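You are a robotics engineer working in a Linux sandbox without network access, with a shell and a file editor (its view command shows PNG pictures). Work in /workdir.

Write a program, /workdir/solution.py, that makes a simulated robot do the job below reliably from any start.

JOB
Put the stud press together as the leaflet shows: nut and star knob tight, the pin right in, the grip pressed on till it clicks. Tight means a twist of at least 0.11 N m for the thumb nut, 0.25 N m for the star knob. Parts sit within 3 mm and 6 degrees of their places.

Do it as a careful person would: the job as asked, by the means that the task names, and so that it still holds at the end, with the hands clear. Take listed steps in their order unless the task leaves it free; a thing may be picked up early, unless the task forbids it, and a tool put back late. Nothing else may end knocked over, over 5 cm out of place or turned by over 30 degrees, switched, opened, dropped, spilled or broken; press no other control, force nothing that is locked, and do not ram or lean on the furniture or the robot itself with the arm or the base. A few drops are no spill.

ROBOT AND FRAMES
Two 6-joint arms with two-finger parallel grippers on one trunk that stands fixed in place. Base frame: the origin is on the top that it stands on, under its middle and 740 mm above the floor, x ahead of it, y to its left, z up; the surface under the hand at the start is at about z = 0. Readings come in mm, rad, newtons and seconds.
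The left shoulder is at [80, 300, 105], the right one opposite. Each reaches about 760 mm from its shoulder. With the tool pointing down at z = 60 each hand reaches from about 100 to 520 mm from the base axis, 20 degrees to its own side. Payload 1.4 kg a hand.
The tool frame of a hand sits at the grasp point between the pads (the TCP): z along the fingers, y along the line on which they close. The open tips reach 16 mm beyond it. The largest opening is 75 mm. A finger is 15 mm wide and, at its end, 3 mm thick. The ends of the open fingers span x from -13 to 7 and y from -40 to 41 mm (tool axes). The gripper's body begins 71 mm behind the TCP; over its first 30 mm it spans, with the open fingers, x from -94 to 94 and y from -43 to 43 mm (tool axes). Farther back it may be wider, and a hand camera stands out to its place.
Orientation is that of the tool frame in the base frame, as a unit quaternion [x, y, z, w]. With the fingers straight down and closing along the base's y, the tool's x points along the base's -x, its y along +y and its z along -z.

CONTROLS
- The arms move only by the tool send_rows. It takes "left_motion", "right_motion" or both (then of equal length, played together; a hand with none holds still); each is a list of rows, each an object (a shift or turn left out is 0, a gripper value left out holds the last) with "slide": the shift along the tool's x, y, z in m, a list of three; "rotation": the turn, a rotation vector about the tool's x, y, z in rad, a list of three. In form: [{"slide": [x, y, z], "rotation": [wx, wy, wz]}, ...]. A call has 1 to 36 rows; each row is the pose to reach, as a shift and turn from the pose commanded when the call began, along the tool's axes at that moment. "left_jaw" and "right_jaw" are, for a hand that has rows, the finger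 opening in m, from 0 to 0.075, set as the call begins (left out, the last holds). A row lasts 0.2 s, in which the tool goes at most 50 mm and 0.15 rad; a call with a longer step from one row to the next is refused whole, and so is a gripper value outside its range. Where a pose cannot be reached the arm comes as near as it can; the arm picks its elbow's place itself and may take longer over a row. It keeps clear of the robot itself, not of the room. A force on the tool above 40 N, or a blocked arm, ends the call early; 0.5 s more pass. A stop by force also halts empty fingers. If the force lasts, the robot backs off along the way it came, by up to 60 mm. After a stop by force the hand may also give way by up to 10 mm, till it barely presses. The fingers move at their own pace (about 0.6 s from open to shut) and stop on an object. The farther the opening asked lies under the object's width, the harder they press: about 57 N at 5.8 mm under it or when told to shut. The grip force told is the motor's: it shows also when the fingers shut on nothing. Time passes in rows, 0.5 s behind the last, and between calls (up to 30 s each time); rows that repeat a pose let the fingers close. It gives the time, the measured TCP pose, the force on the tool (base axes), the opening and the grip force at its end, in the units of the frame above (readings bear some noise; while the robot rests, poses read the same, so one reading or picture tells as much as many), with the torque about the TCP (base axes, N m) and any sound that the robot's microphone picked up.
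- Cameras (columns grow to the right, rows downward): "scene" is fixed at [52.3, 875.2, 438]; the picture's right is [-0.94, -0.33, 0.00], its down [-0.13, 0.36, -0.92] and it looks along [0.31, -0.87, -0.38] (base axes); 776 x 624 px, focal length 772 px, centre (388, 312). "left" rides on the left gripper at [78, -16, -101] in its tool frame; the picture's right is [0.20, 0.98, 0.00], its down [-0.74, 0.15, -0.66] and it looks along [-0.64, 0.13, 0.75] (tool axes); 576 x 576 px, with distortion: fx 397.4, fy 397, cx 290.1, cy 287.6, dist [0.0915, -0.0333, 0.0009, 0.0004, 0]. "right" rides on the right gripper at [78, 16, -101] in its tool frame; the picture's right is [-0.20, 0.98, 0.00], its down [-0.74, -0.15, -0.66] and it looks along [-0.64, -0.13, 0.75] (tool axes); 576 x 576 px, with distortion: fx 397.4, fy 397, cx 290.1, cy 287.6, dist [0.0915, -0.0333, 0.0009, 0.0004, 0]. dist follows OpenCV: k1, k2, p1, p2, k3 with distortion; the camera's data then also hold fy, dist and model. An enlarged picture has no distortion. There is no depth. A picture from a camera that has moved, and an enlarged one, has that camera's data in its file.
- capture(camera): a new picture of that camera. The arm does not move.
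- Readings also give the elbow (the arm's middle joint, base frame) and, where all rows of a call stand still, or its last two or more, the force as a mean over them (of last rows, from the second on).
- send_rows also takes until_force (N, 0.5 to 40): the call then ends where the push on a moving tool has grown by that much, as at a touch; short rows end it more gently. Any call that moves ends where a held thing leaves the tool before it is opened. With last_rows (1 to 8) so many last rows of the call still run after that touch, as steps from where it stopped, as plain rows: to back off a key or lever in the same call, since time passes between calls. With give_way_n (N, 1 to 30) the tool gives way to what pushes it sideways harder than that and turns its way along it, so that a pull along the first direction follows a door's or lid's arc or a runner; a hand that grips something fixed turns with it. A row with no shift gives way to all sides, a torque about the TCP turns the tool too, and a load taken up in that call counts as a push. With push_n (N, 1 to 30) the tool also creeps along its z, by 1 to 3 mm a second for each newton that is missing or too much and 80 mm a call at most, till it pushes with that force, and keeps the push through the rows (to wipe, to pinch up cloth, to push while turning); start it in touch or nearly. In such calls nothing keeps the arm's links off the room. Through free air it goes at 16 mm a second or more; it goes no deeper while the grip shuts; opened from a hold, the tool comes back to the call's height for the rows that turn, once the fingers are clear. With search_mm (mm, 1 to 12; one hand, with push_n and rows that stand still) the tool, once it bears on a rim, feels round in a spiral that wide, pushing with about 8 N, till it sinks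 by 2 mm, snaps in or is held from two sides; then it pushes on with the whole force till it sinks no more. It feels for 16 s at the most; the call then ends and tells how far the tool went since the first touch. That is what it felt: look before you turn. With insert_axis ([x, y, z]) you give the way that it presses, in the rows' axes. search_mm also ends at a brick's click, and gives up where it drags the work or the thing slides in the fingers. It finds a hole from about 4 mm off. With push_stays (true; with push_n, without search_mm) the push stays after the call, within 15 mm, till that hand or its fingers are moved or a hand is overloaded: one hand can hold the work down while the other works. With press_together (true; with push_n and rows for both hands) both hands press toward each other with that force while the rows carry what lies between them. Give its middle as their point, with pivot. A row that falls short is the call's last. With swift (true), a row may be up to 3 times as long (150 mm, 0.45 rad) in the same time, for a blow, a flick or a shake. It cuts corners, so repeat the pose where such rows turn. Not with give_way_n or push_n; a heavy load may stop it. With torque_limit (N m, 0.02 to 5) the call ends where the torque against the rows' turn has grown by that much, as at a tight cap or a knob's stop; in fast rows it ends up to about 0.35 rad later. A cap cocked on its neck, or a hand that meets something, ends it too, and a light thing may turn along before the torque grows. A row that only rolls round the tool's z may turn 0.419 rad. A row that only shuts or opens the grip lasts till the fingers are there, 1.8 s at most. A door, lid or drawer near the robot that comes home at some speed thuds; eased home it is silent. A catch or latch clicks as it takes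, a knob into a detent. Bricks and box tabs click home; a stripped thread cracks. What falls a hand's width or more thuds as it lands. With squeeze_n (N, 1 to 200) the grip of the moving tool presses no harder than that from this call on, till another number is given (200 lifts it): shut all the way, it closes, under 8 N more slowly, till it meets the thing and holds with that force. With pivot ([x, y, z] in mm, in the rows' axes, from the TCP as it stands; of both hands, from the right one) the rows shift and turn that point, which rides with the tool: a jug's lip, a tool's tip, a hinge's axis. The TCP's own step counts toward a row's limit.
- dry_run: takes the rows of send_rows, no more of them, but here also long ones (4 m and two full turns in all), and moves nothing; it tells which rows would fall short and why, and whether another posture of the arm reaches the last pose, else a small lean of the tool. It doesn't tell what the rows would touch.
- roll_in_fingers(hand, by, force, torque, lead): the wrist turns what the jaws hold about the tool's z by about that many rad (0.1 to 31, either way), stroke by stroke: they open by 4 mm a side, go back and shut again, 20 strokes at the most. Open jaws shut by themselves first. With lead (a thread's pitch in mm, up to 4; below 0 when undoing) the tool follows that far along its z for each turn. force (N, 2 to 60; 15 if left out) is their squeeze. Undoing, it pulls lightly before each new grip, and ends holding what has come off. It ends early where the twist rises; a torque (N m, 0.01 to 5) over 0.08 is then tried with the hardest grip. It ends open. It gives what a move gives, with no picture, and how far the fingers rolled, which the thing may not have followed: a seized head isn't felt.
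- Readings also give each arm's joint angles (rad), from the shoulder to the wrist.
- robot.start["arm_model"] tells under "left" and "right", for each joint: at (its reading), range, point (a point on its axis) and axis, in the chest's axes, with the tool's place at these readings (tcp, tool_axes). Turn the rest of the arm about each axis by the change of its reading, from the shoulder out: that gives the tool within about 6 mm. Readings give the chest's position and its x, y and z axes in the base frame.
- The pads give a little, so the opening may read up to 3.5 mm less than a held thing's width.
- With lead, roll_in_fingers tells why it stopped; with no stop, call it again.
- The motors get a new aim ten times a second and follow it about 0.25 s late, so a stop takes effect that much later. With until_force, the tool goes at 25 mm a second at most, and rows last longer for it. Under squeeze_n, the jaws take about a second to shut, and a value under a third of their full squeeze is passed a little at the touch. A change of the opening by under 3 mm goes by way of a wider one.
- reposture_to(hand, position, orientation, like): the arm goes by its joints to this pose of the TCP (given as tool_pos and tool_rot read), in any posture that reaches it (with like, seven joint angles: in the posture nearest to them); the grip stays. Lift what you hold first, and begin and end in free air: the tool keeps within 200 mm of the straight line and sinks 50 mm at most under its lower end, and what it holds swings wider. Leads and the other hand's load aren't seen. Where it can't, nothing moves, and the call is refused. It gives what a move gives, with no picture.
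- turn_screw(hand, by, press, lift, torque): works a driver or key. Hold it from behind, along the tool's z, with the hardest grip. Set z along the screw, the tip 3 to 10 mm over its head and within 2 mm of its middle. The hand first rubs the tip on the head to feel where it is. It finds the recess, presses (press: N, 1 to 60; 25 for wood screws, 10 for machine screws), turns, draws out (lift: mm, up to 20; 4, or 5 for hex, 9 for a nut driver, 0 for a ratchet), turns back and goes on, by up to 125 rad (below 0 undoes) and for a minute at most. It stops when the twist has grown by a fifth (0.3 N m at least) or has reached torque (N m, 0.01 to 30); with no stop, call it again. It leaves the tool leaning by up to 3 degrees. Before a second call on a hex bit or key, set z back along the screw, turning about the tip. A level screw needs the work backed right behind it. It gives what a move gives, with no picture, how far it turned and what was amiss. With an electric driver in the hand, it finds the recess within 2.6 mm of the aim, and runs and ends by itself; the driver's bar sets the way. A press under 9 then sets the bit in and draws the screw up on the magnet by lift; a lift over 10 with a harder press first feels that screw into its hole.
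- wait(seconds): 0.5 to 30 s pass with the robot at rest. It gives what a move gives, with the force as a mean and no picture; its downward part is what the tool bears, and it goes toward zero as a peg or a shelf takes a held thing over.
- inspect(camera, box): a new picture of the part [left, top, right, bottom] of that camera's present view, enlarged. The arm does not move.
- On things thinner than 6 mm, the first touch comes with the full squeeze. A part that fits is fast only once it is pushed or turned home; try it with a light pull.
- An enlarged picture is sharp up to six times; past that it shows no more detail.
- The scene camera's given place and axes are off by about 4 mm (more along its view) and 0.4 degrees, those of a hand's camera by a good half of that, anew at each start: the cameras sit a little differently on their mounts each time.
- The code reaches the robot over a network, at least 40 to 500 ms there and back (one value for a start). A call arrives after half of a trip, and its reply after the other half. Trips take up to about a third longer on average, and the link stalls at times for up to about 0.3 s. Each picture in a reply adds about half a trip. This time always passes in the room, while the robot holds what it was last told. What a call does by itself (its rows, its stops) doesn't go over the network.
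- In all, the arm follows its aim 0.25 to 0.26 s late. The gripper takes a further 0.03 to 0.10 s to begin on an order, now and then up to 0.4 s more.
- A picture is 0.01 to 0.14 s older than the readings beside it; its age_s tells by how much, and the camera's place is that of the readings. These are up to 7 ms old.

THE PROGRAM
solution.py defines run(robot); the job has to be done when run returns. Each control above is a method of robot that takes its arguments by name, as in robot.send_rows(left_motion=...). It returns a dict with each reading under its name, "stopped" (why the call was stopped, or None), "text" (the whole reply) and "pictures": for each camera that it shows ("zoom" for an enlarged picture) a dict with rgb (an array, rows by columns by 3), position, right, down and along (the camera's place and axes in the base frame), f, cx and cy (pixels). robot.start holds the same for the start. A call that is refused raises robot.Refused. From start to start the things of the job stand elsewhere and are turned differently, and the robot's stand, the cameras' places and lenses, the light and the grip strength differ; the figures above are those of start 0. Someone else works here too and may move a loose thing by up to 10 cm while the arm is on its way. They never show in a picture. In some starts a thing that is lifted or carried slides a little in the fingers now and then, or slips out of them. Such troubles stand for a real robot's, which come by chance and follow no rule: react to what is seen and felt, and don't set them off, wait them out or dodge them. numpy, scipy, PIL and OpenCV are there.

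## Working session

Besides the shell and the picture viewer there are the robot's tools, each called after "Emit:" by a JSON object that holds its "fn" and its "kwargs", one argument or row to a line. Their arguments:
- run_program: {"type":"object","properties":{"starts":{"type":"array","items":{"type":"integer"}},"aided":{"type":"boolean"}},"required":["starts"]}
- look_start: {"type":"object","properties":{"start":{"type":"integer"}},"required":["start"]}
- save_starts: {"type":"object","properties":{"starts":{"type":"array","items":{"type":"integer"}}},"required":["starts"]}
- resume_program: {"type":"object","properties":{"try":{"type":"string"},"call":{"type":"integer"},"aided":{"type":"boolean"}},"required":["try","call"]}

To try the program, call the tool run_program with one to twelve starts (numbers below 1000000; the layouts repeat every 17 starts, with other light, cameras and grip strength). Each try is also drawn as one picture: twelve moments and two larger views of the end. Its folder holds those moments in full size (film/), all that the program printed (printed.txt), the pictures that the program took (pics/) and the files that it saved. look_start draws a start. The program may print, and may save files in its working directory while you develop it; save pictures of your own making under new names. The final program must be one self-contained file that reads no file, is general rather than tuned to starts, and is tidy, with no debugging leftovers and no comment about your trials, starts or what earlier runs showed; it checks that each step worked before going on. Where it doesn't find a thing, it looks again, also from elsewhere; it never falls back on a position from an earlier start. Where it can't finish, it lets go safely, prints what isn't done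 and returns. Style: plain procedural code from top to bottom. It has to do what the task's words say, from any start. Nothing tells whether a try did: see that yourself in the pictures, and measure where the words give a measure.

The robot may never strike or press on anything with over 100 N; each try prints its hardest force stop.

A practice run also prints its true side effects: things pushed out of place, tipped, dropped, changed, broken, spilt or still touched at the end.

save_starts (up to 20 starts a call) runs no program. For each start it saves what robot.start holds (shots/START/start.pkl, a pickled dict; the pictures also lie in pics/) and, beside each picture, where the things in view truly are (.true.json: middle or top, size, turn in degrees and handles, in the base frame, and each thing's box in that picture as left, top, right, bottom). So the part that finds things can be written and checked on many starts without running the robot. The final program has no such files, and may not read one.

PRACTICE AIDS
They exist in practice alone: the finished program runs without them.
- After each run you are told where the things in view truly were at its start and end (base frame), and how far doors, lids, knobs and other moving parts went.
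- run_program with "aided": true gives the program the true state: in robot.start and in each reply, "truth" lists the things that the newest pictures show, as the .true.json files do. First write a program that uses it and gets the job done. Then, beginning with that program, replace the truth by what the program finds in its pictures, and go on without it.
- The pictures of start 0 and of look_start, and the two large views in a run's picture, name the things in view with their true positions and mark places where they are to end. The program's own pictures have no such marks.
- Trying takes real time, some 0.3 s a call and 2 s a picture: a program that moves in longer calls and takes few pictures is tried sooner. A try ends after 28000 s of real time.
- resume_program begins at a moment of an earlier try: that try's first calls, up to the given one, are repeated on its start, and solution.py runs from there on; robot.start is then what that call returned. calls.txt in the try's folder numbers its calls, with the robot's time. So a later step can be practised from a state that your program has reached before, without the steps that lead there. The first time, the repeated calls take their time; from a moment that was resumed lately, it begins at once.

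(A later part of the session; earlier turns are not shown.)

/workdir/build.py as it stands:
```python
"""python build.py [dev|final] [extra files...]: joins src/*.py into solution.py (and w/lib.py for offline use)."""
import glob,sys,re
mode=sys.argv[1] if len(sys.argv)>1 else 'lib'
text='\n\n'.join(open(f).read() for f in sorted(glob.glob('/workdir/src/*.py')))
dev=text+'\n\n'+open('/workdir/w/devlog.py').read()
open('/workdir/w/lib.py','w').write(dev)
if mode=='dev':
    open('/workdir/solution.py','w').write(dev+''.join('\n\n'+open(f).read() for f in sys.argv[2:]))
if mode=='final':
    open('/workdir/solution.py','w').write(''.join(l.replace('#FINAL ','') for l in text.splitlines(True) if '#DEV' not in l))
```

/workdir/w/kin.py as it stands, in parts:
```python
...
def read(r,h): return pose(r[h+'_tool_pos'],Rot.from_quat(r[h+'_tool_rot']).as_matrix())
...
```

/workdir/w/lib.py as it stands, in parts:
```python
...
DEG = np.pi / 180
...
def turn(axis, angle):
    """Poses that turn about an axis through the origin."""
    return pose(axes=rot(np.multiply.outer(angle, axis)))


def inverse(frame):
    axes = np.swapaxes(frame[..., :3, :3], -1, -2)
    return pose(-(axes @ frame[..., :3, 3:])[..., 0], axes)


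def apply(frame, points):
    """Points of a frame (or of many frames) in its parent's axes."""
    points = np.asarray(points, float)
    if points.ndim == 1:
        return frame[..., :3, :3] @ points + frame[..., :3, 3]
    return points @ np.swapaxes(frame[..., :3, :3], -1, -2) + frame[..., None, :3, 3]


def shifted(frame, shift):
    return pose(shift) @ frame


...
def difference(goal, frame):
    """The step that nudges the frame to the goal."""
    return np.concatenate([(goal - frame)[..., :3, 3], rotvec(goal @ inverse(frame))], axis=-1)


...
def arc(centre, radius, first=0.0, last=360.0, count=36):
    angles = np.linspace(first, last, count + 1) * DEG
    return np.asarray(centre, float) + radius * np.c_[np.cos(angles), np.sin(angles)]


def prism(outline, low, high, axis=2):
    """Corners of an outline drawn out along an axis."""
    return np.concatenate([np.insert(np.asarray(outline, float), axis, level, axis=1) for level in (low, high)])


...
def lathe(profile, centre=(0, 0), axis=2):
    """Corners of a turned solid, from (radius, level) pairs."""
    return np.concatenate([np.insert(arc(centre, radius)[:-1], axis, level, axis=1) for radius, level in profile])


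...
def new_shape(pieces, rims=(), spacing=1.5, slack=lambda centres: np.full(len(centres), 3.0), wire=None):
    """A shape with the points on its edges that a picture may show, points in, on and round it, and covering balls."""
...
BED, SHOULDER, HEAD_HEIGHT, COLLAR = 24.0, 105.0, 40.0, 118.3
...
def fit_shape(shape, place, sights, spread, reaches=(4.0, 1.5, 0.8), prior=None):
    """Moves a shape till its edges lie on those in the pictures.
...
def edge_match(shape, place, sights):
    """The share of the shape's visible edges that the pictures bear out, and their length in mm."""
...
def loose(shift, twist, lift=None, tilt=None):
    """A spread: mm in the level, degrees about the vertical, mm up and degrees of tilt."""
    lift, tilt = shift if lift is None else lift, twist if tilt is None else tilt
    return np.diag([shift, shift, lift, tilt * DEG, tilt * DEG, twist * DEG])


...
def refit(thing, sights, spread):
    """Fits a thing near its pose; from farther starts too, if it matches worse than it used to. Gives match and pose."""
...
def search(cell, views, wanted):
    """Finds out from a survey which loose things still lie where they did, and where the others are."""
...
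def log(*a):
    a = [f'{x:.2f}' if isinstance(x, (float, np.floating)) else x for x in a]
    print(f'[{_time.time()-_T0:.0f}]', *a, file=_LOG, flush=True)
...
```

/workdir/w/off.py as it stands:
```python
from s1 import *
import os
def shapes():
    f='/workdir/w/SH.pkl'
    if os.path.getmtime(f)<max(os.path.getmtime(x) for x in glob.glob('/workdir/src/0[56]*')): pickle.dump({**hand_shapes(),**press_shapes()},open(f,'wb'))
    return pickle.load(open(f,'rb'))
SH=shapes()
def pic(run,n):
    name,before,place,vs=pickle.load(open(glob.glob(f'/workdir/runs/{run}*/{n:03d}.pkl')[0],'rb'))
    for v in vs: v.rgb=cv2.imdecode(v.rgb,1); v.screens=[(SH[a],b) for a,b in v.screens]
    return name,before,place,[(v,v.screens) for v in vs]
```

```bash
cd /workdir && python3 build.py lib && grep -A1 "again lever" runs/02[5-7]_*/log.txt runs/03*/log.txt | grep -v "^--" | paste - - | sed 's/runs\///; s/log.txt//g' | awk '{$1=$1};1' | cut -c1-150; w/J 1 1728 031_start112:119
```

```text
025_start69/:[1545] again lever 0.79 [ 0.97 0.36 1.05 3.76 0.05 -0.18] runs/025_start69/-[1545] pic 98
025_start69/:[1681] again lever 0.72 [ 0.81 0.78 1.51 3.69 -0.15 -0.3 ] runs/025_start69/-[1681] pic 108
025_start70/:[2000] again lever 0.71 [ 0.69 0.36 1.35 3.88 -0.74 -0.45] runs/025_start70/-[2000] pic 109
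025_start70/:[2179] again lever 0.66 [ 0.37 0.24 1.43 3.39 0.23 -0.52] runs/025_start70/-[2179] pic 120
025_start70/:[2260] again lever 0.74 [ 0.29 0.34 1.33 3.83 -0.63 0. ] runs/025_start70/-[2260] pic 125
025_start71/:[1926] again lever 0.64 [ 0.48 0.18 1.03 4.13 -0.38 -1.79] runs/025_start71/-[1926] pic 126
025_start71/:[2186] again lever 0.69 [ 0.49 0.85 1.07 3.73 -0.2 -1.13] runs/025_start71/-[2186] pic 139
025_start71/:[2290] again lever 0.70 [0.64 0.55 0.91 3.88 0.45 1.84] runs/025_start71/-[2290] pic 141
025_start71/:[2355] again lever 0.70 [0.51 0.71 1.23 4.02 0.18 1.23] runs/025_start71/-[2356] pic 146
025_start71/:[2472] again lever 0.69 [ 0.66 0.54 1.3 3.76 -0.31 0.5 ] runs/025_start71/-[2472] pic 151
025_start72/:[1649] again lever 0.72 [ 0.85 0.52 1.13 3.96 -1.18 -0.12] runs/025_start72/-[1649] pic 104
025_start72/:[1845] again lever 0.76 [ 0.52 0.6 1.33 4.08 -1.44 -0.53] runs/025_start72/-[1846] pic 114
025_start72/:[1915] again lever 0.79 [ 0.53 0.52 0.75 3.88 -1.09 -0.05] runs/025_start72/-[1916] pic 119
025_start73/:[1826] again lever 0.70 [ 0.84 0.2 0.83 3.93 -1.03 0.48] runs/025_start73/-[1826] pic 111
025_start73/:[2028] again lever 0.78 [ 0.6 0.58 1.41 3.85 -1.26 -0.49] runs/025_start73/-[2029] pic 121
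025_start74/:[1679] again lever 0.67 [ 0.59 0.22 1.21 3.79 -0.82 -0.87] runs/025_start74/-[1679] pic 109
025_start74/:[1861] again lever 0.66 [ 0.4 0.39 1.35 3.98 -1.02 -0.9 ] runs/025_start74/-[1862] pic 121
025_start74/:[1942] again lever 0.64 [-0.15 0.34 1.18 4.1 -0.78 0.12] runs/025_start74/-[1942] pic 126
025_start75/:[2303] again lever 0.68 [ 0.76 0.58 1.04 3.97 -0.93 1. ] runs/025_start75/-[2303] pic 146
025_start75/:[2472] again lever 0.79 [ 0.62 0.82 1.08 3.89 -1.16 -0.25] runs/025_start75/-[2472] pic 156
025_start75/:[2544] again lever 0.72 [ 0.61 0.6 1.23 3.84 -0.53 -0.48] runs/025_start75/-[2545] pic 161
025_start76/:[1522] again lever 0.75 [ 0.52 0.05 0.94 3.91 -0.63 -0.45] runs/025_start76/-[1522] pic 108
025_start76/:[1629] again lever 0.75 [ 0.6 0.63 1.17 4.43 -0.87 -0.18] runs/025_start76/-[1629] pic 115
025_start76/:[1659] again lever 0.73 [ 0.68 0.48 1.18 4.49 -0.6 -0.23] runs/025_start76/-[1659] pic 117
025_start76/:[1731] again lever 0.73 [ 0.5 0.57 1.46 3.72 -0.32 -0.23] runs/025_start76/-[1731] pic 122
026_start77/:[1652] again lever 0.60 [ 0.55 0.01 1. 2.35 -2.17 -1.7 ] runs/026_start77/-[1652] pic 103
026_start77/:[1839] again lever 0.75 [ 0.79 0.68 0.98 3.74 -1.21 -1.09] runs/026_start77/-[1839] pic 115
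026_start78/:[1879] again lever 0.76 [ 0.34 -0.02 1.1 3.7 -0.45 -2.03] runs/026_start78/-[1879] pic 99
026_start78/:[2072] again lever 0.73 [ 0.89 0.69 0.9 3.54 -1.91 -2.03] runs/026_start78/-[2072] pic 109
026_start78/:[2144] again lever 0.65 [-0.44 -0.01 1.03 3.65 -0.97 0.59] runs/026_start78/-[2144] pic 114
026_start79/:[1672] again lever 0.67 [ 0.94 -0.27 0.8 3.11 -0.51 -0.5 ] runs/026_start79/-[1672] pic 105
026_start79/:[1914] again lever 0.75 [ 0.78 0.82 1.17 3.9 -0.89 0.24] runs/026_start79/-[1914] pic 117
026_start80/:[1806] again lever 0.75 [ 1.21 -0.07 0.63 3.65 -1.28 -1.05] runs/026_start80/-[1806] pic 101
026_start80/:[2016] again lever 0.76 [ 0.2 1.59 0.79 3.97 -0.73 -0.75] runs/026_start80/-[2016] pic 111
026_start80/:[2082] again lever 0.64 [ 4.75 -0.2 -3.02 1.48 -0.12 -2.35] runs/026_start80/-[2082] pic 116
026_start81/:[1677] again lever 0.78 [ 0.7 1.42 0.88 3.32 -2.5 -0.45] runs/026_start81/-[1677] pic 104
026_start81/:[1854] again lever 0.69 [ 1.17 1.12 0.94 4.26 -2.18 0.09] runs/026_start81/-[1854] pic 115
026_start82/:[1699] again lever 0.65 [ 1.68 0.35 0.53 3.56 -1.32 -0.98] runs/026_start82/-[1699] pic 93
026_start82/:[1883] again lever 0.50 [ 1.35 1.65 0.79 1.92 -2.47 -1.73] runs/026_start82/-[1884] pic 103
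026_start82/:[1962] again lever 0.75 [ 0.44 0.34 1.17 4.28 -2.49 2.47] runs/026_start82/-[1963] pic 108
026_start83/:[1772] again lever 0.68 [ 0.44 -0.02 2.2 3.83 -0.55 -0.68] runs/026_start83/-[1772] pic 109
026_start83/:[1923] again lever 0.54 [ 1.09 1.02 1.55 3.48 2.2 -1.53] runs/026_start83/-[1923] pic 119
026_start83/:[1992] again lever 0.64 [ 0.43 0.5 1.18 3.15 3.7 -0.78] runs/026_start83/-[1992] pic 124
026_start84/:[1655] again lever 0.76 [ 0.37 0.11 1.24 4.23 -1.77 -0.33] runs/026_start84/-[1655] pic 105
026_start84/:[1869] again lever 0.56 [ 0.68 0.48 1.13 3.83 -1.01 -1.11] runs/026_start84/-[1870] pic 117
027_start100/:[2037] again lever 0.63 [ 1.15 0.08 0.92 3.44 -2.03 -2. ] runs/027_start100/-[2037] pic 110
027_start100/:[2246] again lever 0.49 [ 0.12 -4.9 1.23 3.16 -0.06 -0.79] runs/027_start100/-[2246] pic 122
027_start100/:[2318] again lever 0.68 [ 0.5 0.37 0.82 4.08 -1.34 -0.03] runs/027_start100/-[2318] pic 127
027_start85/:[1843] again lever 0.77 [ 0.43 -0.11 1.23 3.65 -0.53 -0.7 ] runs/027_start85/-[1843] pic 107
027_start85/:[2007] again lever 0.75 [ 1.16 0.69 0.55 3.79 -2.85 -0.38] runs/027_start85/-[2008] pic 117
027_start85/:[2093] again lever 0.38 [ 0.47 -2.22 -0.15 0.73 1.14 -0.66] runs/027_start85/-[2093] pic 122
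027_start85/:[2129] again lever 0.61 [ 0.38 0.05 1.38 4.28 1.75 -0.37] runs/027_start85/-[2129] pic 124
027_start85/:[2197] again lever 0.69 [ 0.6 -0.02 1.21 4.16 0.15 -0.27] runs/027_start85/-[2197] pic 129
027_start88/:[2094] again lever 0.59 [ 1.78 0.93 -0.34 1.22 -1.17 -2.11] runs/027_start88/-[2094] pic 113
027_start88/:[2317] again lever 0.57 [ 0.83 0.46 1.13 3.97 -1.21 -1.18] runs/027_start88/-[2317] pic 128
027_start88/:[2394] again lever 0.64 [ 0.02 0.14 0.24 1.4 -1.25 -1.47] runs/027_start88/-[2394] pic 133
027_start91/:[2064] again lever 0.70 [ 0.76 0.32 1.29 3.82 -1.09 -0.71] runs/027_start91/-[2064] pic 99
027_start91/:[2236] again lever 0.74 [ 0.43 0.96 1.2 3.52 -0.3 -0.26] runs/027_start91/-[2237] pic 109
027_start93/:[2063] again lever 0.77 [ 0.72 -0.4 0.94 3.95 -0.83 -0.72] runs/027_start93/-[2064] pic 107
027_start93/:[2229] again lever 0.75 [ 1.01 0.15 1.06 3.75 -2.1 -0.51] runs/027_start93/-[2229] pic 117
027_start93/:[2306] again lever 0.73 [ 0.81 -0.15 0.99 4.66 -1.86 1.41] runs/027_start93/-[2306] pic 122
027_start97/:[2032] again lever 0.79 [ 0.71 0.23 1.22 3.86 -0.29 -0.6 ] runs/027_start97/-[2032] pic 113
027_start97/:[2218] again lever 0.62 [ 0.88 1.58 -0.24 3.87 2. -0.44] runs/027_start97/-[2218] pic 123
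027_start97/:[2292] again lever 0.80 [ 0.39 0.4 1.25 4.24 -0.7 -0.94] runs/027_start97/-[2292] pic 128
027_start98/:[2149] again lever 0.65 [ 0.4 0.66 0.88 3.53 -0.14 -1.44] runs/027_start98/-[2149] pic 107
027_start98/:[2327] again lever 0.71 [ 0.43 1.18 0.85 3. 0.2 -1.89] runs/027_start98/-[2327] pic 117
027_start98/:[2405] again lever 0.68 [ 0.06 0.74 0.97 3.83 0.68 -0.43] runs/027_start98/-[2405] pic 122
030_start99/:[2169] again lever 0.50 [ 1.11 0.1 -0.08 2.05 0.43 -0.31] runs/030_start99/-[2169] pic 56
030_start99/:[2319] again lever 0.71 [0.68 0.15 1.05 4.41 0.22 0.02] runs/030_start99/-[2319] pic 66
030_start99/:[2385] again lever 0.71 [0.39 0.27 2.08 4.45 0.84 0.75] runs/030_start99/-[2385] pic 71
031_start101/:[2130] again lever 0.56 [ 0.54 -0.05 0.48 3.13 -2.05 -0.92] runs/031_start101/-[2130] pic 111
031_start101/:[2316] again lever 0.65 [ 1.32 0.04 1.5 4.21 -3.23 -1.32] runs/031_start101/-[2316] pic 122
031_start101/:[2396] again lever 0.71 [-0.33 0.38 1.06 3.95 1.25 -1.02] runs/031_start101/-[2396] pic 127
031_start103/:[2583] again lever 0.69 [ 0.97 0.05 1.14 4.01 -1.79 -0.2 ] runs/031_start103/-[2583] pic 134
031_start103/:[2742] again lever 0.76 [ 0.96 0.64 1.25 3.83 -2.39 0. ] runs/031_start103/-[2742] pic 144
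031_start104/:[2389] again lever 0.72 [ 0.83 -0.26 1.25 3.96 -1.07 -0.54] runs/031_start104/-[2389] pic 128
031_start104/:[2601] again lever 0.71 [ 1.29 0.36 0.72 3.58 1.04 -1.01] runs/031_start104/-[2601] pic 139
031_start104/:[2676] again lever 0.69 [ 0.74 0.59 1.06 3.67 -1.58 0.52] runs/031_start104/-[2676] pic 144
031_start106/:[2319] again lever 0.68 [ 0.72 0.24 1.02 3.73 0.18 -1.23] runs/031_start106/-[2319] pic 120
031_start106/:[2514] again lever 0.65 [ 0.7 -0.31 0.95 3.73 0.56 -0.34] runs/031_start106/-[2514] pic 133
031_start107/:[1906] again lever 0.57 [ 1.38 0.84 0.91 1.92 -3.24 -3.64] runs/031_start107/-[1906] pic 94
031_start107/:[2248] again lever 0.60 [ 0.41 -0.03 1.11 3.65 5.65 -1.08] runs/031_start107/-[2248] pic 112
031_start107/:[2341] again lever 0.65 [-0.74 -0.45 2.1 4.76 -1.53 -0.44] runs/031_start107/-[2341] pic 117
031_start109/:[2432] again lever 0.68 [ 0.37 -0.36 1.29 3.6 -0.23 -1.42] runs/031_start109/-[2432] pic 113
031_start109/:[2617] again lever 0.67 [ 0.68 1.36 0.8 3.67 -0.78 -1.56] runs/031_start109/-[2617] pic 125
031_start109/:[2688] again lever 0.64 [ 0.46 0.69 1.18 3.86 -2.79 0.56] runs/031_start109/-[2688] pic 130
031_start111/:[2467] again lever 0.48 [ -0.78 0.3 -0.32 3.32 -10.49 2.27] runs/031_start111/-[2467] pic 124
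031_start111/:[2647] again lever 0.55 [ 0.61 0.92 1.07 3.91 0.89 -1.08] runs/031_start111/-[2647] pic 135
031_start112/:[2216] again lever 0.70 [ 0.44 1.52 0.71 3.82 -0.35 1.3 ] runs/031_start112/-[2216] pic 104
031_start112/:[2380] again lever 0.67 [ 0.69 0.25 1.29 3.71 0.08 -0.85] runs/031_start112/-[2380] pic 114
031_start112/:[2467] again lever 0.51 [-0.54 -0.41 1.7 6.35 -2.25 4.57] runs/031_start112/-[2467] pic 119
```

View /workdir/runs/031_start112/119_seated_lever.jpg

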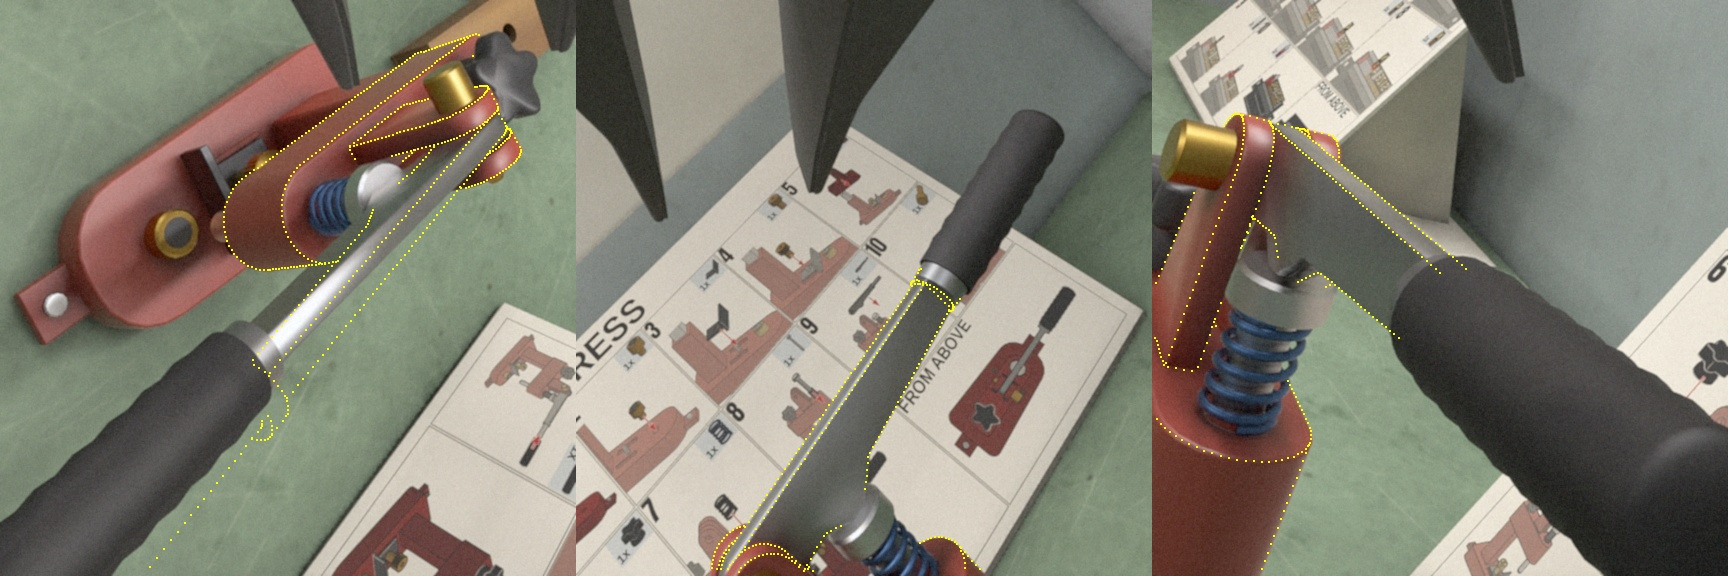

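```bash
cd /workdir && grep -n "def sights_of" -A8 src/*.py; grep -n "^Record\|import" src/01*; cd w && cat > lg.py <<'E'
from off import *
import re
bar = np.r_[arc((0, 0), 10.8, 90, 270, 16), [(112.3, -6.8), (112.3, 7.0)]]
pieces=[prism(bar, -3.8, 3.8, 1), prism([(21.5, -9), (32, -15.6), (39.8, -15.6), (51.6, -8.7)], -3.8, 3.8, 1),
             lathe([(8.9, 112.3), (8.9, COLLAR)], axis=0)]
prof=np.array([(10.7, 0), (10.7, 75), (8.5, 79), (5, 80)])
W=new_shape([*pieces,lathe(prof+[0,COLLAR],axis=0)],spacing=2.0)
cases=[]
for f in sorted(glob.glob('/workdir/runs/02[67]_*/log.txt')+glob.glob('/workdir/runs/031_*/log.txt')):
    L=open(f).read().split('\n'); on=False
    for i,l in enumerate(L):
        if 'grip on' in l: on=True
        if on and 'again lever' in l:
            d=np.array(re.search(r'\[([^\]]*)\]\s*$',l).group(1).split(),float)*[1,1,1,DEG,DEG,DEG]
            cases.append((f.split('/')[-2],int(L[i+1].split()[-1]),float(l.split()[3]),d))
np.set_printoptions(precision=2,suppress=True,linewidth=200)
for run,n,m,d in cases[int(sys.argv[1])::2]:
    name,before,place,sights=pic(run,n)
    sights=[(v,[s for s in sc if s[0] is not SH['grip']]) for v,sc in sights]
    t=Record(name='lever',shape=W,pose=before,match=0.75)
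    m1,p1=refit(t,sights,loose(0.5,3))
    best=(0,None)
    for yaw in(0,-2.5,2.5):
      for pitch in (0,-3.8):
        st=before@turn(Y,pitch*DEG)@turn(Z,yaw*DEG)
        p=fit_shape(W,st,sights,loose(0.5,3),(4.,2.,1.,.6),before); mm=edge_match(W,p,sights)[0]
        if mm>best[0]: best=(mm,p)
    tip=lambda p:apply(inverse(before)@p,X*160)[1:]
    print(run,n,'old %.2f'%m,tip(place),'| refit %.2f'%m1,tip(p1),'| multi %.2f'%best[0],tip(best[1]),difference(best[1],before)/[1,1,1,DEG,DEG,DEG],flush=True)
E
(timeout 560 python3 lg.py 0 > lg0.txt 2>&1 & timeout 560 python3 lg.py 1 > lg1.txt 2>&1; wait); sort lg0.txt lg1.txt
```

```text
src/09_finding.py:128:def sights_of(cell, thing, views):
src/09_finding.py-129-    """Each view with what may hide the thing in it."""
src/09_finding.py-130-    others = [(other.shape, other.pose) for other in cell.things.values() if other is not thing and other.pose is not None]
src/09_finding.py-131-    return [(view, view.screens + others) for view in views]
src/09_finding.py-132-
src/09_finding.py-133-
src/09_finding.py-134-def fit_resting(thing, place, sights, reaches):
src/09_finding.py-135-    """Fits a thing as lying level and, if that leaves doubt, as lying anyhow. Gives the match and the pose."""
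src/09_finding.py-136-    level = fit_shape(thing.shape, place, sights, loose(4, 8, 0.3, 0.03), reaches)
7:from types import SimpleNamespace as Record
9:import cv2
10:import numpy as np
11:from scipy import ndimage
12:from scipy.linalg import block_diag
13:from scipy.spatial import ConvexHull, cKDTree
14:from scipy.spatial.distance import cdist
15:from scipy.spatial.transform import Rotation
026_start77 115 old 0.75 [-2.78 -9.3 ] | refit 0.63 [-4.78 -8.01] | multi 0.33 [-0.91 -6.26] [-0.85  0.38 -0.59  2.01  2.93 -0.56]
026_start78 109 old 0.73 [-5.59 -8.99] | refit 0.45 [-6.32 -6.23] | multi 0.52 [-5.61 -7.93] [ 0.81  0.33  0.51  3.06  0.17 -2.37]
026_start78 114 old 0.65 [ 0.73 -9.2 ] | refit 0.52 [  8.39 -16.68] | multi 0.62 [ 1.01 -9.51] [-0.57  0.03  1.14  3.8  -1.22  0.79]
026_start79 117 old 0.75 [ 1.   -9.56] | refit 0.70 [ 0.89 -9.8 ] | multi 0.70 [ 0.95 -9.91] [ 0.87  0.77  1.25  4.05 -1.03  0.21]
026_start80 111 old 0.76 [ -2.18 -10.02] | refit 0.79 [ -1.71 -10.65] | multi 0.79 [ -1.77 -10.6 ] [ 0.03  1.55  1.06  4.27 -0.86 -0.52]
026_start80 116 old 0.64 [-1.76 -7.11] | refit 0.61 [-1.03 -7.93] | multi 0.61 [-1.06 -7.91] [ 4.56 -0.22 -2.77  1.87  0.18 -2.08]
026_start81 115 old 0.69 [  0.36 -10.71] | refit 0.62 [-2.11 -9.37] | multi 0.36 [-4.58 -4.87] [ 1.33  0.29 -0.06  1.78  1.99 -2.52]
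026_start82 103 old 0.50 [-4.62 -4.37] | refit 0.71 [-0.71 -8.55] | multi 0.52 [-7.33 -2.31] [ 2.44  2.15  0.06  0.93 -3.22 -2.96]
026_start82 108 old 0.75 [  6.07 -10.53] | refit 0.75 [  6.36 -10.6 ] | multi 0.75 [  6.36 -10.6 ] [ 0.13  0.29  1.29  4.35 -2.09  2.62]
026_start83 119 old 0.54 [-2.07 -7.87] | refit 0.53 [-0.72 -9.34] | multi 0.50 [-1.48 -7.67] [ 0.91  1.05  1.37  3.33  1.86 -1.2 ]
026_start83 124 old 0.64 [ 0.04 -7.45] | refit 0.67 [  7.18 -13.28] | multi 0.55 [-6.05 -3.27] [ 1.2   0.96  0.5   1.33 -3.77 -1.93]
026_start84 117 old 0.56 [-2.83 -9.49] | refit 0.72 [-2.89 -9.54] | multi 0.33 [-5.02 -1.61] [ 1.26 -0.51 -1.25  0.12  0.88 -2.47]
027_start100 122 old 0.49 [-2.01 -8.62] | refit 0.73 [-2.74 -9.74] | multi 0.72 [-2.78 -9.68] [ 0.61  1.04  0.96  3.88 -0.56 -1.13]
027_start100 127 old 0.68 [ -0.22 -10.54] | refit 0.70 [ -0.02 -10.54] | multi 0.62 [-1.52 -9.45] [ 1.31  0.36  0.18  3.44 -2.35 -0.62]
027_start85 117 old 0.75 [ -1.2  -10.03] | refit 0.77 [-1.46 -9.91] | multi 0.44 [-1.5  -5.94] [ 0.78  0.01 -0.21  2.08  1.04 -1.03]
027_start85 122 old 0.38 [-0.69 -2.62] | refit 0.40 [  4.47 -11.28] | multi 0.35 [-0.37 -1.58] [ 0.33 -2.27 -0.52  0.23  1.21 -0.51]
027_start85 124 old 0.61 [  0.19 -10.56] | refit 0.45 [  5.56 -14.36] | multi 0.34 [ 0.48 -1.5 ] [ 0.24 -0.36 -1.18  0.1   0.83 -0.09]
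027_start85 129 old 0.69 [ -0.08 -10.4 ] | refit 0.67 [  0.04 -10.48] | multi 0.36 [-0.07 -1.69] [ 0.62 -0.99 -1.57 -0.01  0.55 -0.37]
027_start88 128 old 0.57 [-3.05 -9.88] | refit 0.50 [  0.82 -14.24] | multi 0.42 [-5.49 -5.48] [ 2.42 -0.56 -2.19  1.17 -0.18 -2.84]
027_start88 133 old 0.64 [-4.65 -3.71] | refit 0.74 [-1.22 -8.34] | multi 0.58 [-3.88 -4.44] [-0.16  0.24  0.35  1.71 -1.17 -1.14]
027_start91 109 old 0.74 [-0.46 -8.45] | refit 0.76 [-0.51 -8.61] | multi 0.76 [-0.51 -8.61] [ 0.46  1.08  1.26  3.6  -0.27 -0.29]
027_start93 117 old 0.75 [-1.43 -9.45] | refit 0.55 [  2.93 -12.15] | multi 0.36 [-8.12 -1.91] [ 1.6  -1.97 -0.27  0.43 -1.26 -3.3 ]
027_start93 122 old 0.73 [  3.68 -12.09] | refit 0.72 [  3.65 -12.33] | multi 0.40 [ 3.95 -6.01] [ 0.37 -1.01 -0.57  1.86  0.09  1.31]
027_start97 123 old 0.62 [  0.57 -10.72] | refit 0.63 [  0.3 -10.5] | multi 0.36 [-2.38 -0.4 ] [ 2.21  1.37 -4.28 -1.24  0.53 -1.8 ]
027_start97 128 old 0.80 [ -2.57 -10.52] | refit 0.78 [ -2.48 -10.71] | multi 0.47 [-4.4  -4.29] [ 1.08 -0.15 -1.15  1.13 -0.25 -1.95]
027_start98 117 old 0.71 [-4.69 -7.27] | refit 0.77 [-4.84 -7.86] | multi 0.77 [-4.84 -7.86] [ 0.46  1.08  0.92  3.23 -0.37 -1.85]
027_start98 122 old 0.68 [-0.81 -9.58] | refit 0.59 [-1.55 -6.31] | multi 0.45 [-1.96 -3.05] [ 0.21 -0.48 -0.25  0.97  0.91 -0.97]
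031_start101 122 old 0.65 [ -3.87 -10.15] | refit 0.48 [-7.64 -7.13] | multi 0.40 [-5.33 -2.38] [ 0.85 -0.32 -0.28  0.74  0.49 -2.34]
031_start101 127 old 0.71 [-2.57 -9.9 ] | refit 0.53 [-7.8  -6.99] | multi 0.46 [-2.73 -7.15] [-0.25 -0.06 -0.52  2.38  0.89 -1.06]
031_start103 144 old 0.76 [-0.16 -9.4 ] | refit 0.67 [-2.6  -7.75] | multi 0.65 [-3.2  -7.36] [ 1.62  0.35  0.87  2.91 -3.14 -1.19]
031_start104 139 old 0.71 [-1.01 -9.16] | refit 0.71 [-0.62 -9.76] | multi 0.37 [-1.41 -2.23] [ 1.29 -0.07 -1.49  0.3   1.33 -1.26]
031_start104 144 old 0.69 [ 1.42 -9.11] | refit 0.45 [-3.35 -5.28] | multi 0.39 [-6.77 -2.49] [ 1.88 -1.19  0.34  0.79 -4.15 -2.34]
031_start106 133 old 0.65 [ 0.   -9.52] | refit 0.72 [  0.08 -10.72] | multi 0.37 [-0.29 -2.39] [ 0.86 -1.38 -2.16  0.01  0.99 -0.63]
031_start107 112 old 0.60 [-0.04 -9.36] | refit 0.56 [-1.09 -9.53] | multi 0.37 [-1.54 -2.23] [ 1.91  0.21 -0.98  0.47  0.9  -1.43]
031_start107 117 old 0.65 [ -2.62 -11.26] | refit 0.56 [-8.38 -5.75] | multi 0.68 [ -3.39 -10.39] [-0.73 -0.16  1.98  4.42 -1.19 -0.77]
031_start109 125 old 0.67 [-3.96 -9.23] | refit 0.73 [-3.54 -9.83] | multi 0.47 [-5.31 -5.61] [ 1.25  1.48 -0.78  1.85 -0.15 -2.37]
031_start109 130 old 0.64 [ 0.69 -9.56] | refit 0.68 [ 0.16 -9.64] | multi 0.42 [-1.07 -3.03] [ 0.26 -0.11 -0.5   0.91  0.63 -0.61]
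031_start111 135 old 0.55 [-1.95 -9.7 ] | refit 0.55 [ -1.84 -10.35] | multi 0.43 [-3.83 -7.25] [ 1.71  0.5  -0.64  2.42  1.02 -2.19]
031_start112 114 old 0.67 [-1.66 -9.03] | refit 0.67 [-1.41 -9.68] | multi 0.44 [-2.89 -5.24] [ 1.14  0.11 -0.33  1.77  0.09 -1.48]
031_start112 119 old 0.51 [ 11.16 -15.78] | refit 0.38 [-4.96 -2.94] | multi 0.38 [-4.96 -2.78] [ 0.52  0.6  -1.3   0.59  0.1  -2.02]
```

```bash
cd /workdir && grep -n "STEPS = " -B6 -A22 src/11_planning.py | cut -c1-170; cd w && python3 - <<'E'
s=open('lg.py').read()
i=s.index("for run,n,m,d in cases")
s=s[:i]+'''
for run,n,m,d in cases[int(sys.argv[1])::2]:
    name,before,place,sights0=pic(run,n)
    sights=[(v,[s for s in sc if s[0] is not SH['grip']]) for v,sc in sights0]
    rest=shifted(before,Z*1.1)@turn(Y,3.9*DEG)
    tip=lambda p:apply(inverse(before)@p,X*160)[1:]
    out=''
    for shape,si in ((SH['lever'],sights0),(W,sights)):
        t=Record(name='lever',shape=shape,pose=rest,match=0.75)
        m1,p1=refit(t,si,loose(0.5,3,0.5,1))
        out+='| refit %.2f %s'%(m1,tip(p1))
    best=(0,None)
    for yaw in(0,-2,2):
        st=rest@turn(Z,yaw*DEG)
        p=fit_shape(W,st,sights,loose(0.5,3,0.5,1),(4.,2.,1.,.6),rest); mm=edge_match(W,p,sights)[0]
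        if mm>best[0]: best=(mm,p)
    print(run,n,'old %.2f'%m,tip(place),out,'| multi %.2f'%best[0],tip(best[1]),difference(best[1],before)/[1,1,1,DEG,DEG,DEG],flush=True)
'''
open('lg.py','w').write(s)
E
(timeout 560 python3 lg.py 0 > lg0.txt 2>&1 & timeout 560 python3 lg.py 1 > lg1.txt 2>&1; wait); sort lg0.txt lg1.txt
```

```text
6-    Along that way it first meets the press at depth, counts as caught from there on, and is let go so far short.
7-    Then come the hardest push and, for a thread, the twist to tighten it with and its pitch.
8-    """
9-    return Record(**locals())
10-
11-
12:STEPS = {
13-    "die": new_step("the lower die in the base", "base", pose([BORE_X, 0, BED - 10]), Z, 10),
14-    "guide": new_step("the edge guide on its stud", "base", pose([STUD_X, 0, BED]), Z, 13, caught=1.3),
15-    "nut": new_step("the thumb nut tight", "base", pose([STUD_X, 0, BED + 4]), Z, 9,
16-                    caught=7.0, push=3, twist=0.2, pitch=1.0),
17-    "head": new_step("the head on the column", "base", pose([0, 0, SHOULDER]), Z, 38.5, push=9),
18-    "knob": new_step("the star knob tight", "base", pose([0, 0, SHOULDER + HEAD_HEIGHT]), Z, 10,
19-                     caught=8.2, push=3, twist=0.35, pitch=1.25),
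20-    "spring": new_step("the spring over the bore", "head", pose([BORE_X, 0, HEAD_HEIGHT]), Z, 0),
21-    "ram": new_step("the ram through the spring", "head", pose([BORE_X, 0, HEAD_HEIGHT - 74]), Z, 100),
22-    "lever": new_step("the lever in its fork", "head", pose([PIVOT_X, 0, PIVOT_Z]) @ turn(Y, -11.5 * DEG), Z, 24,
23-                      ["right"], caught=4.0, push=1.5),
24-    "pin": new_step("the pin right in", "head", pose([PIVOT_X, 17.5, PIVOT_Z]) @ turn(X, np.pi / 2), -Y, 30,
25-                    ["left"], caught=9.0, short=5.0, push=13),
26-    "grip": new_step("the grip clicked on", "lever", pose([COLLAR, 0, 0]) @ turn(Y, np.pi / 2), X, 41.7,
27-                     caught=18.0, push=30),
28-}
29-HOVER, BACK = 18.0, 36.0
30-SPARE, LEAVE = 14.0, 8.0
31-REGRASP_COST = 3.0
32-
33-
34-def seat_of(cell, thing):
026_start77 115 old 0.75 [-2.78 -9.3 ] | refit 0.77 [-2.72 -9.57]| refit 0.79 [-2.31 -9.93] | multi 0.79 [-2.31 -9.93] [ 0.68  0.67  1.25  4.07 -1.65 -0.8 ]
026_start78 109 old 0.73 [-5.59 -8.99] | refit 0.73 [-5.55 -9.02]| refit 0.71 [-5.09 -9.41] | multi 0.71 [-5.09 -9.41] [ 0.63  0.63  1.09  3.76 -1.59 -1.81]
026_start78 114 old 0.65 [ 0.73 -9.2 ] | refit 0.66 [ 0.8  -9.41]| refit 0.62 [ 1.03 -9.52] | multi 0.62 [ 1.04 -9.52] [-0.63  0.04  1.19  3.82 -1.18  0.81]
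026_start79 117 old 0.75 [ 1.   -9.56] | refit 0.75 [ 1.02 -9.57]| refit 0.70 [ 0.96 -9.93] | multi 0.70 [ 0.97 -9.93] [ 0.84  0.78  1.27  4.07 -0.97  0.22]
026_start80 111 old 0.76 [ -2.18 -10.02] | refit 0.76 [ -2.13 -10.07]| refit 0.79 [ -1.71 -10.64] | multi 0.79 [ -1.71 -10.64] [-0.02  1.57  1.08  4.3  -0.79 -0.5 ]
026_start80 116 old 0.64 [-1.76 -7.11] | refit 0.64 [  3.7  -12.38]| refit 0.60 [-0.84 -8.12] | multi 0.60 [-0.8  -8.15] [ 3.77  0.03 -2.05  2.22  0.24 -1.71]
026_start81 115 old 0.69 [  0.36 -10.71] | refit 0.70 [  0.33 -10.91]| refit 0.62 [ -0.63 -10.64] | multi 0.62 [-2.09 -9.46] [-0.18  1.06  2.39  4.31 -2.4  -0.28]
026_start82 103 old 0.50 [-4.62 -4.37] | refit 0.57 [-0.68 -8.54]| refit 0.74 [-0.14 -9.08] | multi 0.74 [-0.14 -9.08] [ 0.82  0.62  1.52  3.83 -2.08 -0.01]
026_start82 108 old 0.75 [  6.07 -10.53] | refit 0.75 [  6.15 -10.57]| refit 0.76 [  6.65 -10.94] | multi 0.76 [  6.65 -10.94] [ 0.05  0.32  1.41  4.52 -2.24  2.77]
026_start83 119 old 0.54 [-2.07 -7.87] | refit 0.58 [ 10.39 -17.65]| refit 0.53 [-0.71 -9.36] | multi 0.53 [-0.72 -9.35] [ 1.34  0.96  1.45  3.97  2.71 -1.21]
026_start83 124 old 0.64 [ 0.04 -7.45] | refit 0.76 [ 1.08 -8.8 ]| refit 0.74 [ 1.73 -9.33] | multi 0.74 [ 2.01 -9.51] [ 0.48  0.51  1.16  3.85 -2.64  1.01]
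026_start84 117 old 0.56 [-2.83 -9.49] | refit 0.56 [-2.81 -9.5 ]| refit 0.72 [-2.89 -9.55] | multi 0.72 [-2.89 -9.55] [ 0.67  0.38  1.16  3.85 -0.9  -1.14]
027_start100 122 old 0.49 [-2.01 -8.62] | refit 0.68 [-2.56 -9.8 ]| refit 0.73 [-2.74 -9.74] | multi 0.73 [-2.74 -9.74] [ 0.6   0.99  0.97  3.89 -0.6  -1.11]
027_start100 127 old 0.68 [ -0.22 -10.54] | refit 0.68 [ -0.47 -10.35]| refit 0.70 [ -0.01 -10.55] | multi 0.70 [ -0.01 -10.55] [ 0.34  0.57  0.85  4.11 -1.15  0.07]
027_start85 117 old 0.75 [ -1.2  -10.03] | refit 0.75 [ -1.14 -10.09]| refit 0.77 [-1.46 -9.92] | multi 0.77 [-1.46 -9.92] [ 1.15  0.24  0.64  3.75 -2.95 -0.45]
027_start85 122 old 0.38 [-0.69 -2.62] | refit 0.56 [ -0.17 -10.69]| refit 0.56 [ -0.12 -10.49] | multi 0.56 [ -0.11 -10.49] [ 0.39 -0.51  1.08  4.11  1.05 -0.37]
027_start85 124 old 0.61 [  0.19 -10.56] | refit 0.61 [  0.19 -10.56]| refit 0.66 [  0.01 -10.58] | multi 0.66 [ -0.07 -10.54] [ 0.92 -0.12  1.13  4.15 -2.08 -0.  ]
027_start85 129 old 0.69 [ -0.08 -10.4 ] | refit 0.70 [  0.03 -10.63]| refit 0.68 [ -0.03 -10.2 ] | multi 0.68 [ -0.02 -10.19] [ 0.82 -0.07  1.04  4.   -1.03 -0.13]
027_start88 128 old 0.57 [-3.05 -9.88] | refit 0.57 [-3.01 -9.95]| refit 0.58 [-3.23 -9.83] | multi 0.51 [ -0.55 -13.33] [-0.07  0.68  2.13  5.58  0.01 -0.15]
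027_start88 133 old 0.64 [-4.65 -3.71] | refit 0.79 [-1.53 -8.04]| refit 0.74 [-1.2  -8.36] | multi 0.74 [-1.19 -8.38] [-0.98  0.69  1.66  3.63 -1.6   0.18]
027_start91 109 old 0.74 [-0.46 -8.45] | refit 0.74 [-0.46 -8.46]| refit 0.76 [-0.5  -8.61] | multi 0.76 [-0.5  -8.61] [ 0.46  1.08  1.26  3.61 -0.26 -0.29]
027_start93 117 old 0.75 [-1.43 -9.45] | refit 0.75 [-0.98 -9.94]| refit 0.73 [-0.89 -9.96] | multi 0.73 [-0.89 -9.97] [ 0.64  0.02  1.4   4.06 -2.21 -0.16]
027_start93 122 old 0.73 [  3.68 -12.09] | refit 0.73 [  3.72 -12.13]| refit 0.72 [  3.66 -12.33] | multi 0.72 [  3.66 -12.33] [ 0.87 -0.43  1.14  4.78 -1.95  1.39]
027_start97 123 old 0.62 [  0.57 -10.72] | refit 0.62 [  0.62 -10.82]| refit 0.63 [  0.29 -10.5 ] | multi 0.63 [  0.3  -10.51] [ 1.07  0.36 -0.12  3.75  1.62 -0.54]
027_start97 128 old 0.80 [ -2.57 -10.52] | refit 0.80 [ -2.56 -10.53]| refit 0.78 [ -2.48 -10.71] | multi 0.78 [ -2.48 -10.71] [ 0.37  0.38  1.32  4.33 -0.74 -0.9 ]
027_start98 117 old 0.71 [-4.69 -7.27] | refit 0.74 [-4.9  -7.78]| refit 0.77 [-4.84 -7.86] | multi 0.77 [-4.84 -7.86] [ 0.46  1.08  0.93  3.23 -0.36 -1.85]
027_start98 122 old 0.68 [-0.81 -9.58] | refit 0.68 [-0.8 -9.6]| refit 0.71 [-0.71 -9.64] | multi 0.71 [-0.71 -9.64] [-0.01  0.32  1.09  3.86  0.64 -0.36]
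031_start101 122 old 0.65 [ -3.87 -10.15] | refit 0.66 [ -3.89 -10.15]| refit 0.68 [ -4.44 -10.21] | multi 0.68 [ -4.44 -10.21] [ 1.58 -0.1   1.61  4.25 -3.33 -1.6 ]
031_start101 127 old 0.71 [-2.57 -9.9 ] | refit 0.71 [-2.56 -9.92]| refit 0.73 [ -2.37 -10.11] | multi 0.73 [ -2.37 -10.11] [-0.47  0.27  1.24  4.08  1.39 -0.91]
031_start103 144 old 0.76 [-0.16 -9.4 ] | refit 0.76 [-0.13 -9.43]| refit 0.78 [-0.18 -9.38] | multi 0.78 [-0.18 -9.38] [ 0.96  0.56  1.27  3.83 -2.39 -0.  ]
031_start104 139 old 0.71 [-1.01 -9.16] | refit 0.71 [-0.99 -9.2 ]| refit 0.71 [-0.61 -9.76] | multi 0.71 [-0.61 -9.76] [ 1.09  0.24  1.14  3.92  0.37 -0.67]
031_start104 144 old 0.69 [ 1.42 -9.11] | refit 0.69 [ 1.39 -9.12]| refit 0.73 [ 1.6  -9.41] | multi 0.73 [ 1.6  -9.41] [ 0.64  0.57  1.24  3.84 -1.7   0.64]
031_start106 133 old 0.65 [ 0.   -9.52] | refit 0.71 [  0.05 -10.54]| refit 0.72 [  0.09 -10.73] | multi 0.72 [  0.13 -10.76] [ 0.79 -0.31  1.23  4.26 -0.94 -0.07]
031_start107 112 old 0.60 [-0.04 -9.36] | refit 0.59 [ 0.19 -9.28]| refit 0.57 [ 0.71 -8.89] | multi 0.57 [ 0.71 -8.89] [ 0.42 -0.35  1.05  3.46  3.76 -0.5 ]
031_start107 117 old 0.65 [ -2.62 -11.26] | refit 0.67 [ -2.13 -11.72]| refit 0.68 [ -2.24 -11.48] | multi 0.68 [ -3.37 -10.41] [-0.75 -0.17  2.    4.43 -1.17 -0.76]
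031_start109 125 old 0.67 [-3.96 -9.23] | refit 0.66 [ -3.22 -10.1 ]| refit 0.73 [-3.54 -9.83] | multi 0.73 [-3.54 -9.83] [ 0.59  1.51  0.96  3.95 -1.05 -1.33]
031_start109 130 old 0.64 [ 0.69 -9.56] | refit 0.67 [-0.15 -9.45]| refit 0.68 [ 0.16 -9.64] | multi 0.68 [ 0.17 -9.64] [ 0.01 -0.    1.32  3.92 -0.09  0.06]
031_start111 135 old 0.55 [-1.95 -9.7 ] | refit 0.55 [-1.94 -9.86]| refit 0.57 [ -1.46 -10.51] | multi 0.57 [ -1.46 -10.52] [ 0.29  0.81  1.61  4.38  1.37 -0.85]
031_start112 114 old 0.67 [-1.66 -9.03] | refit 0.67 [-1.65 -9.1 ]| refit 0.68 [-1.33 -9.91] | multi 0.68 [-1.33 -9.91] [ 0.37  0.24  2.02  4.27  0.59 -0.69]
031_start112 119 old 0.51 [ 11.16 -15.78] | refit 0.66 [-2.72 -9.19]| refit 0.71 [-2.55 -9.64] | multi 0.71 [-2.54 -9.65] [-0.23  0.52  1.38  3.98 -0.67 -0.72]
```

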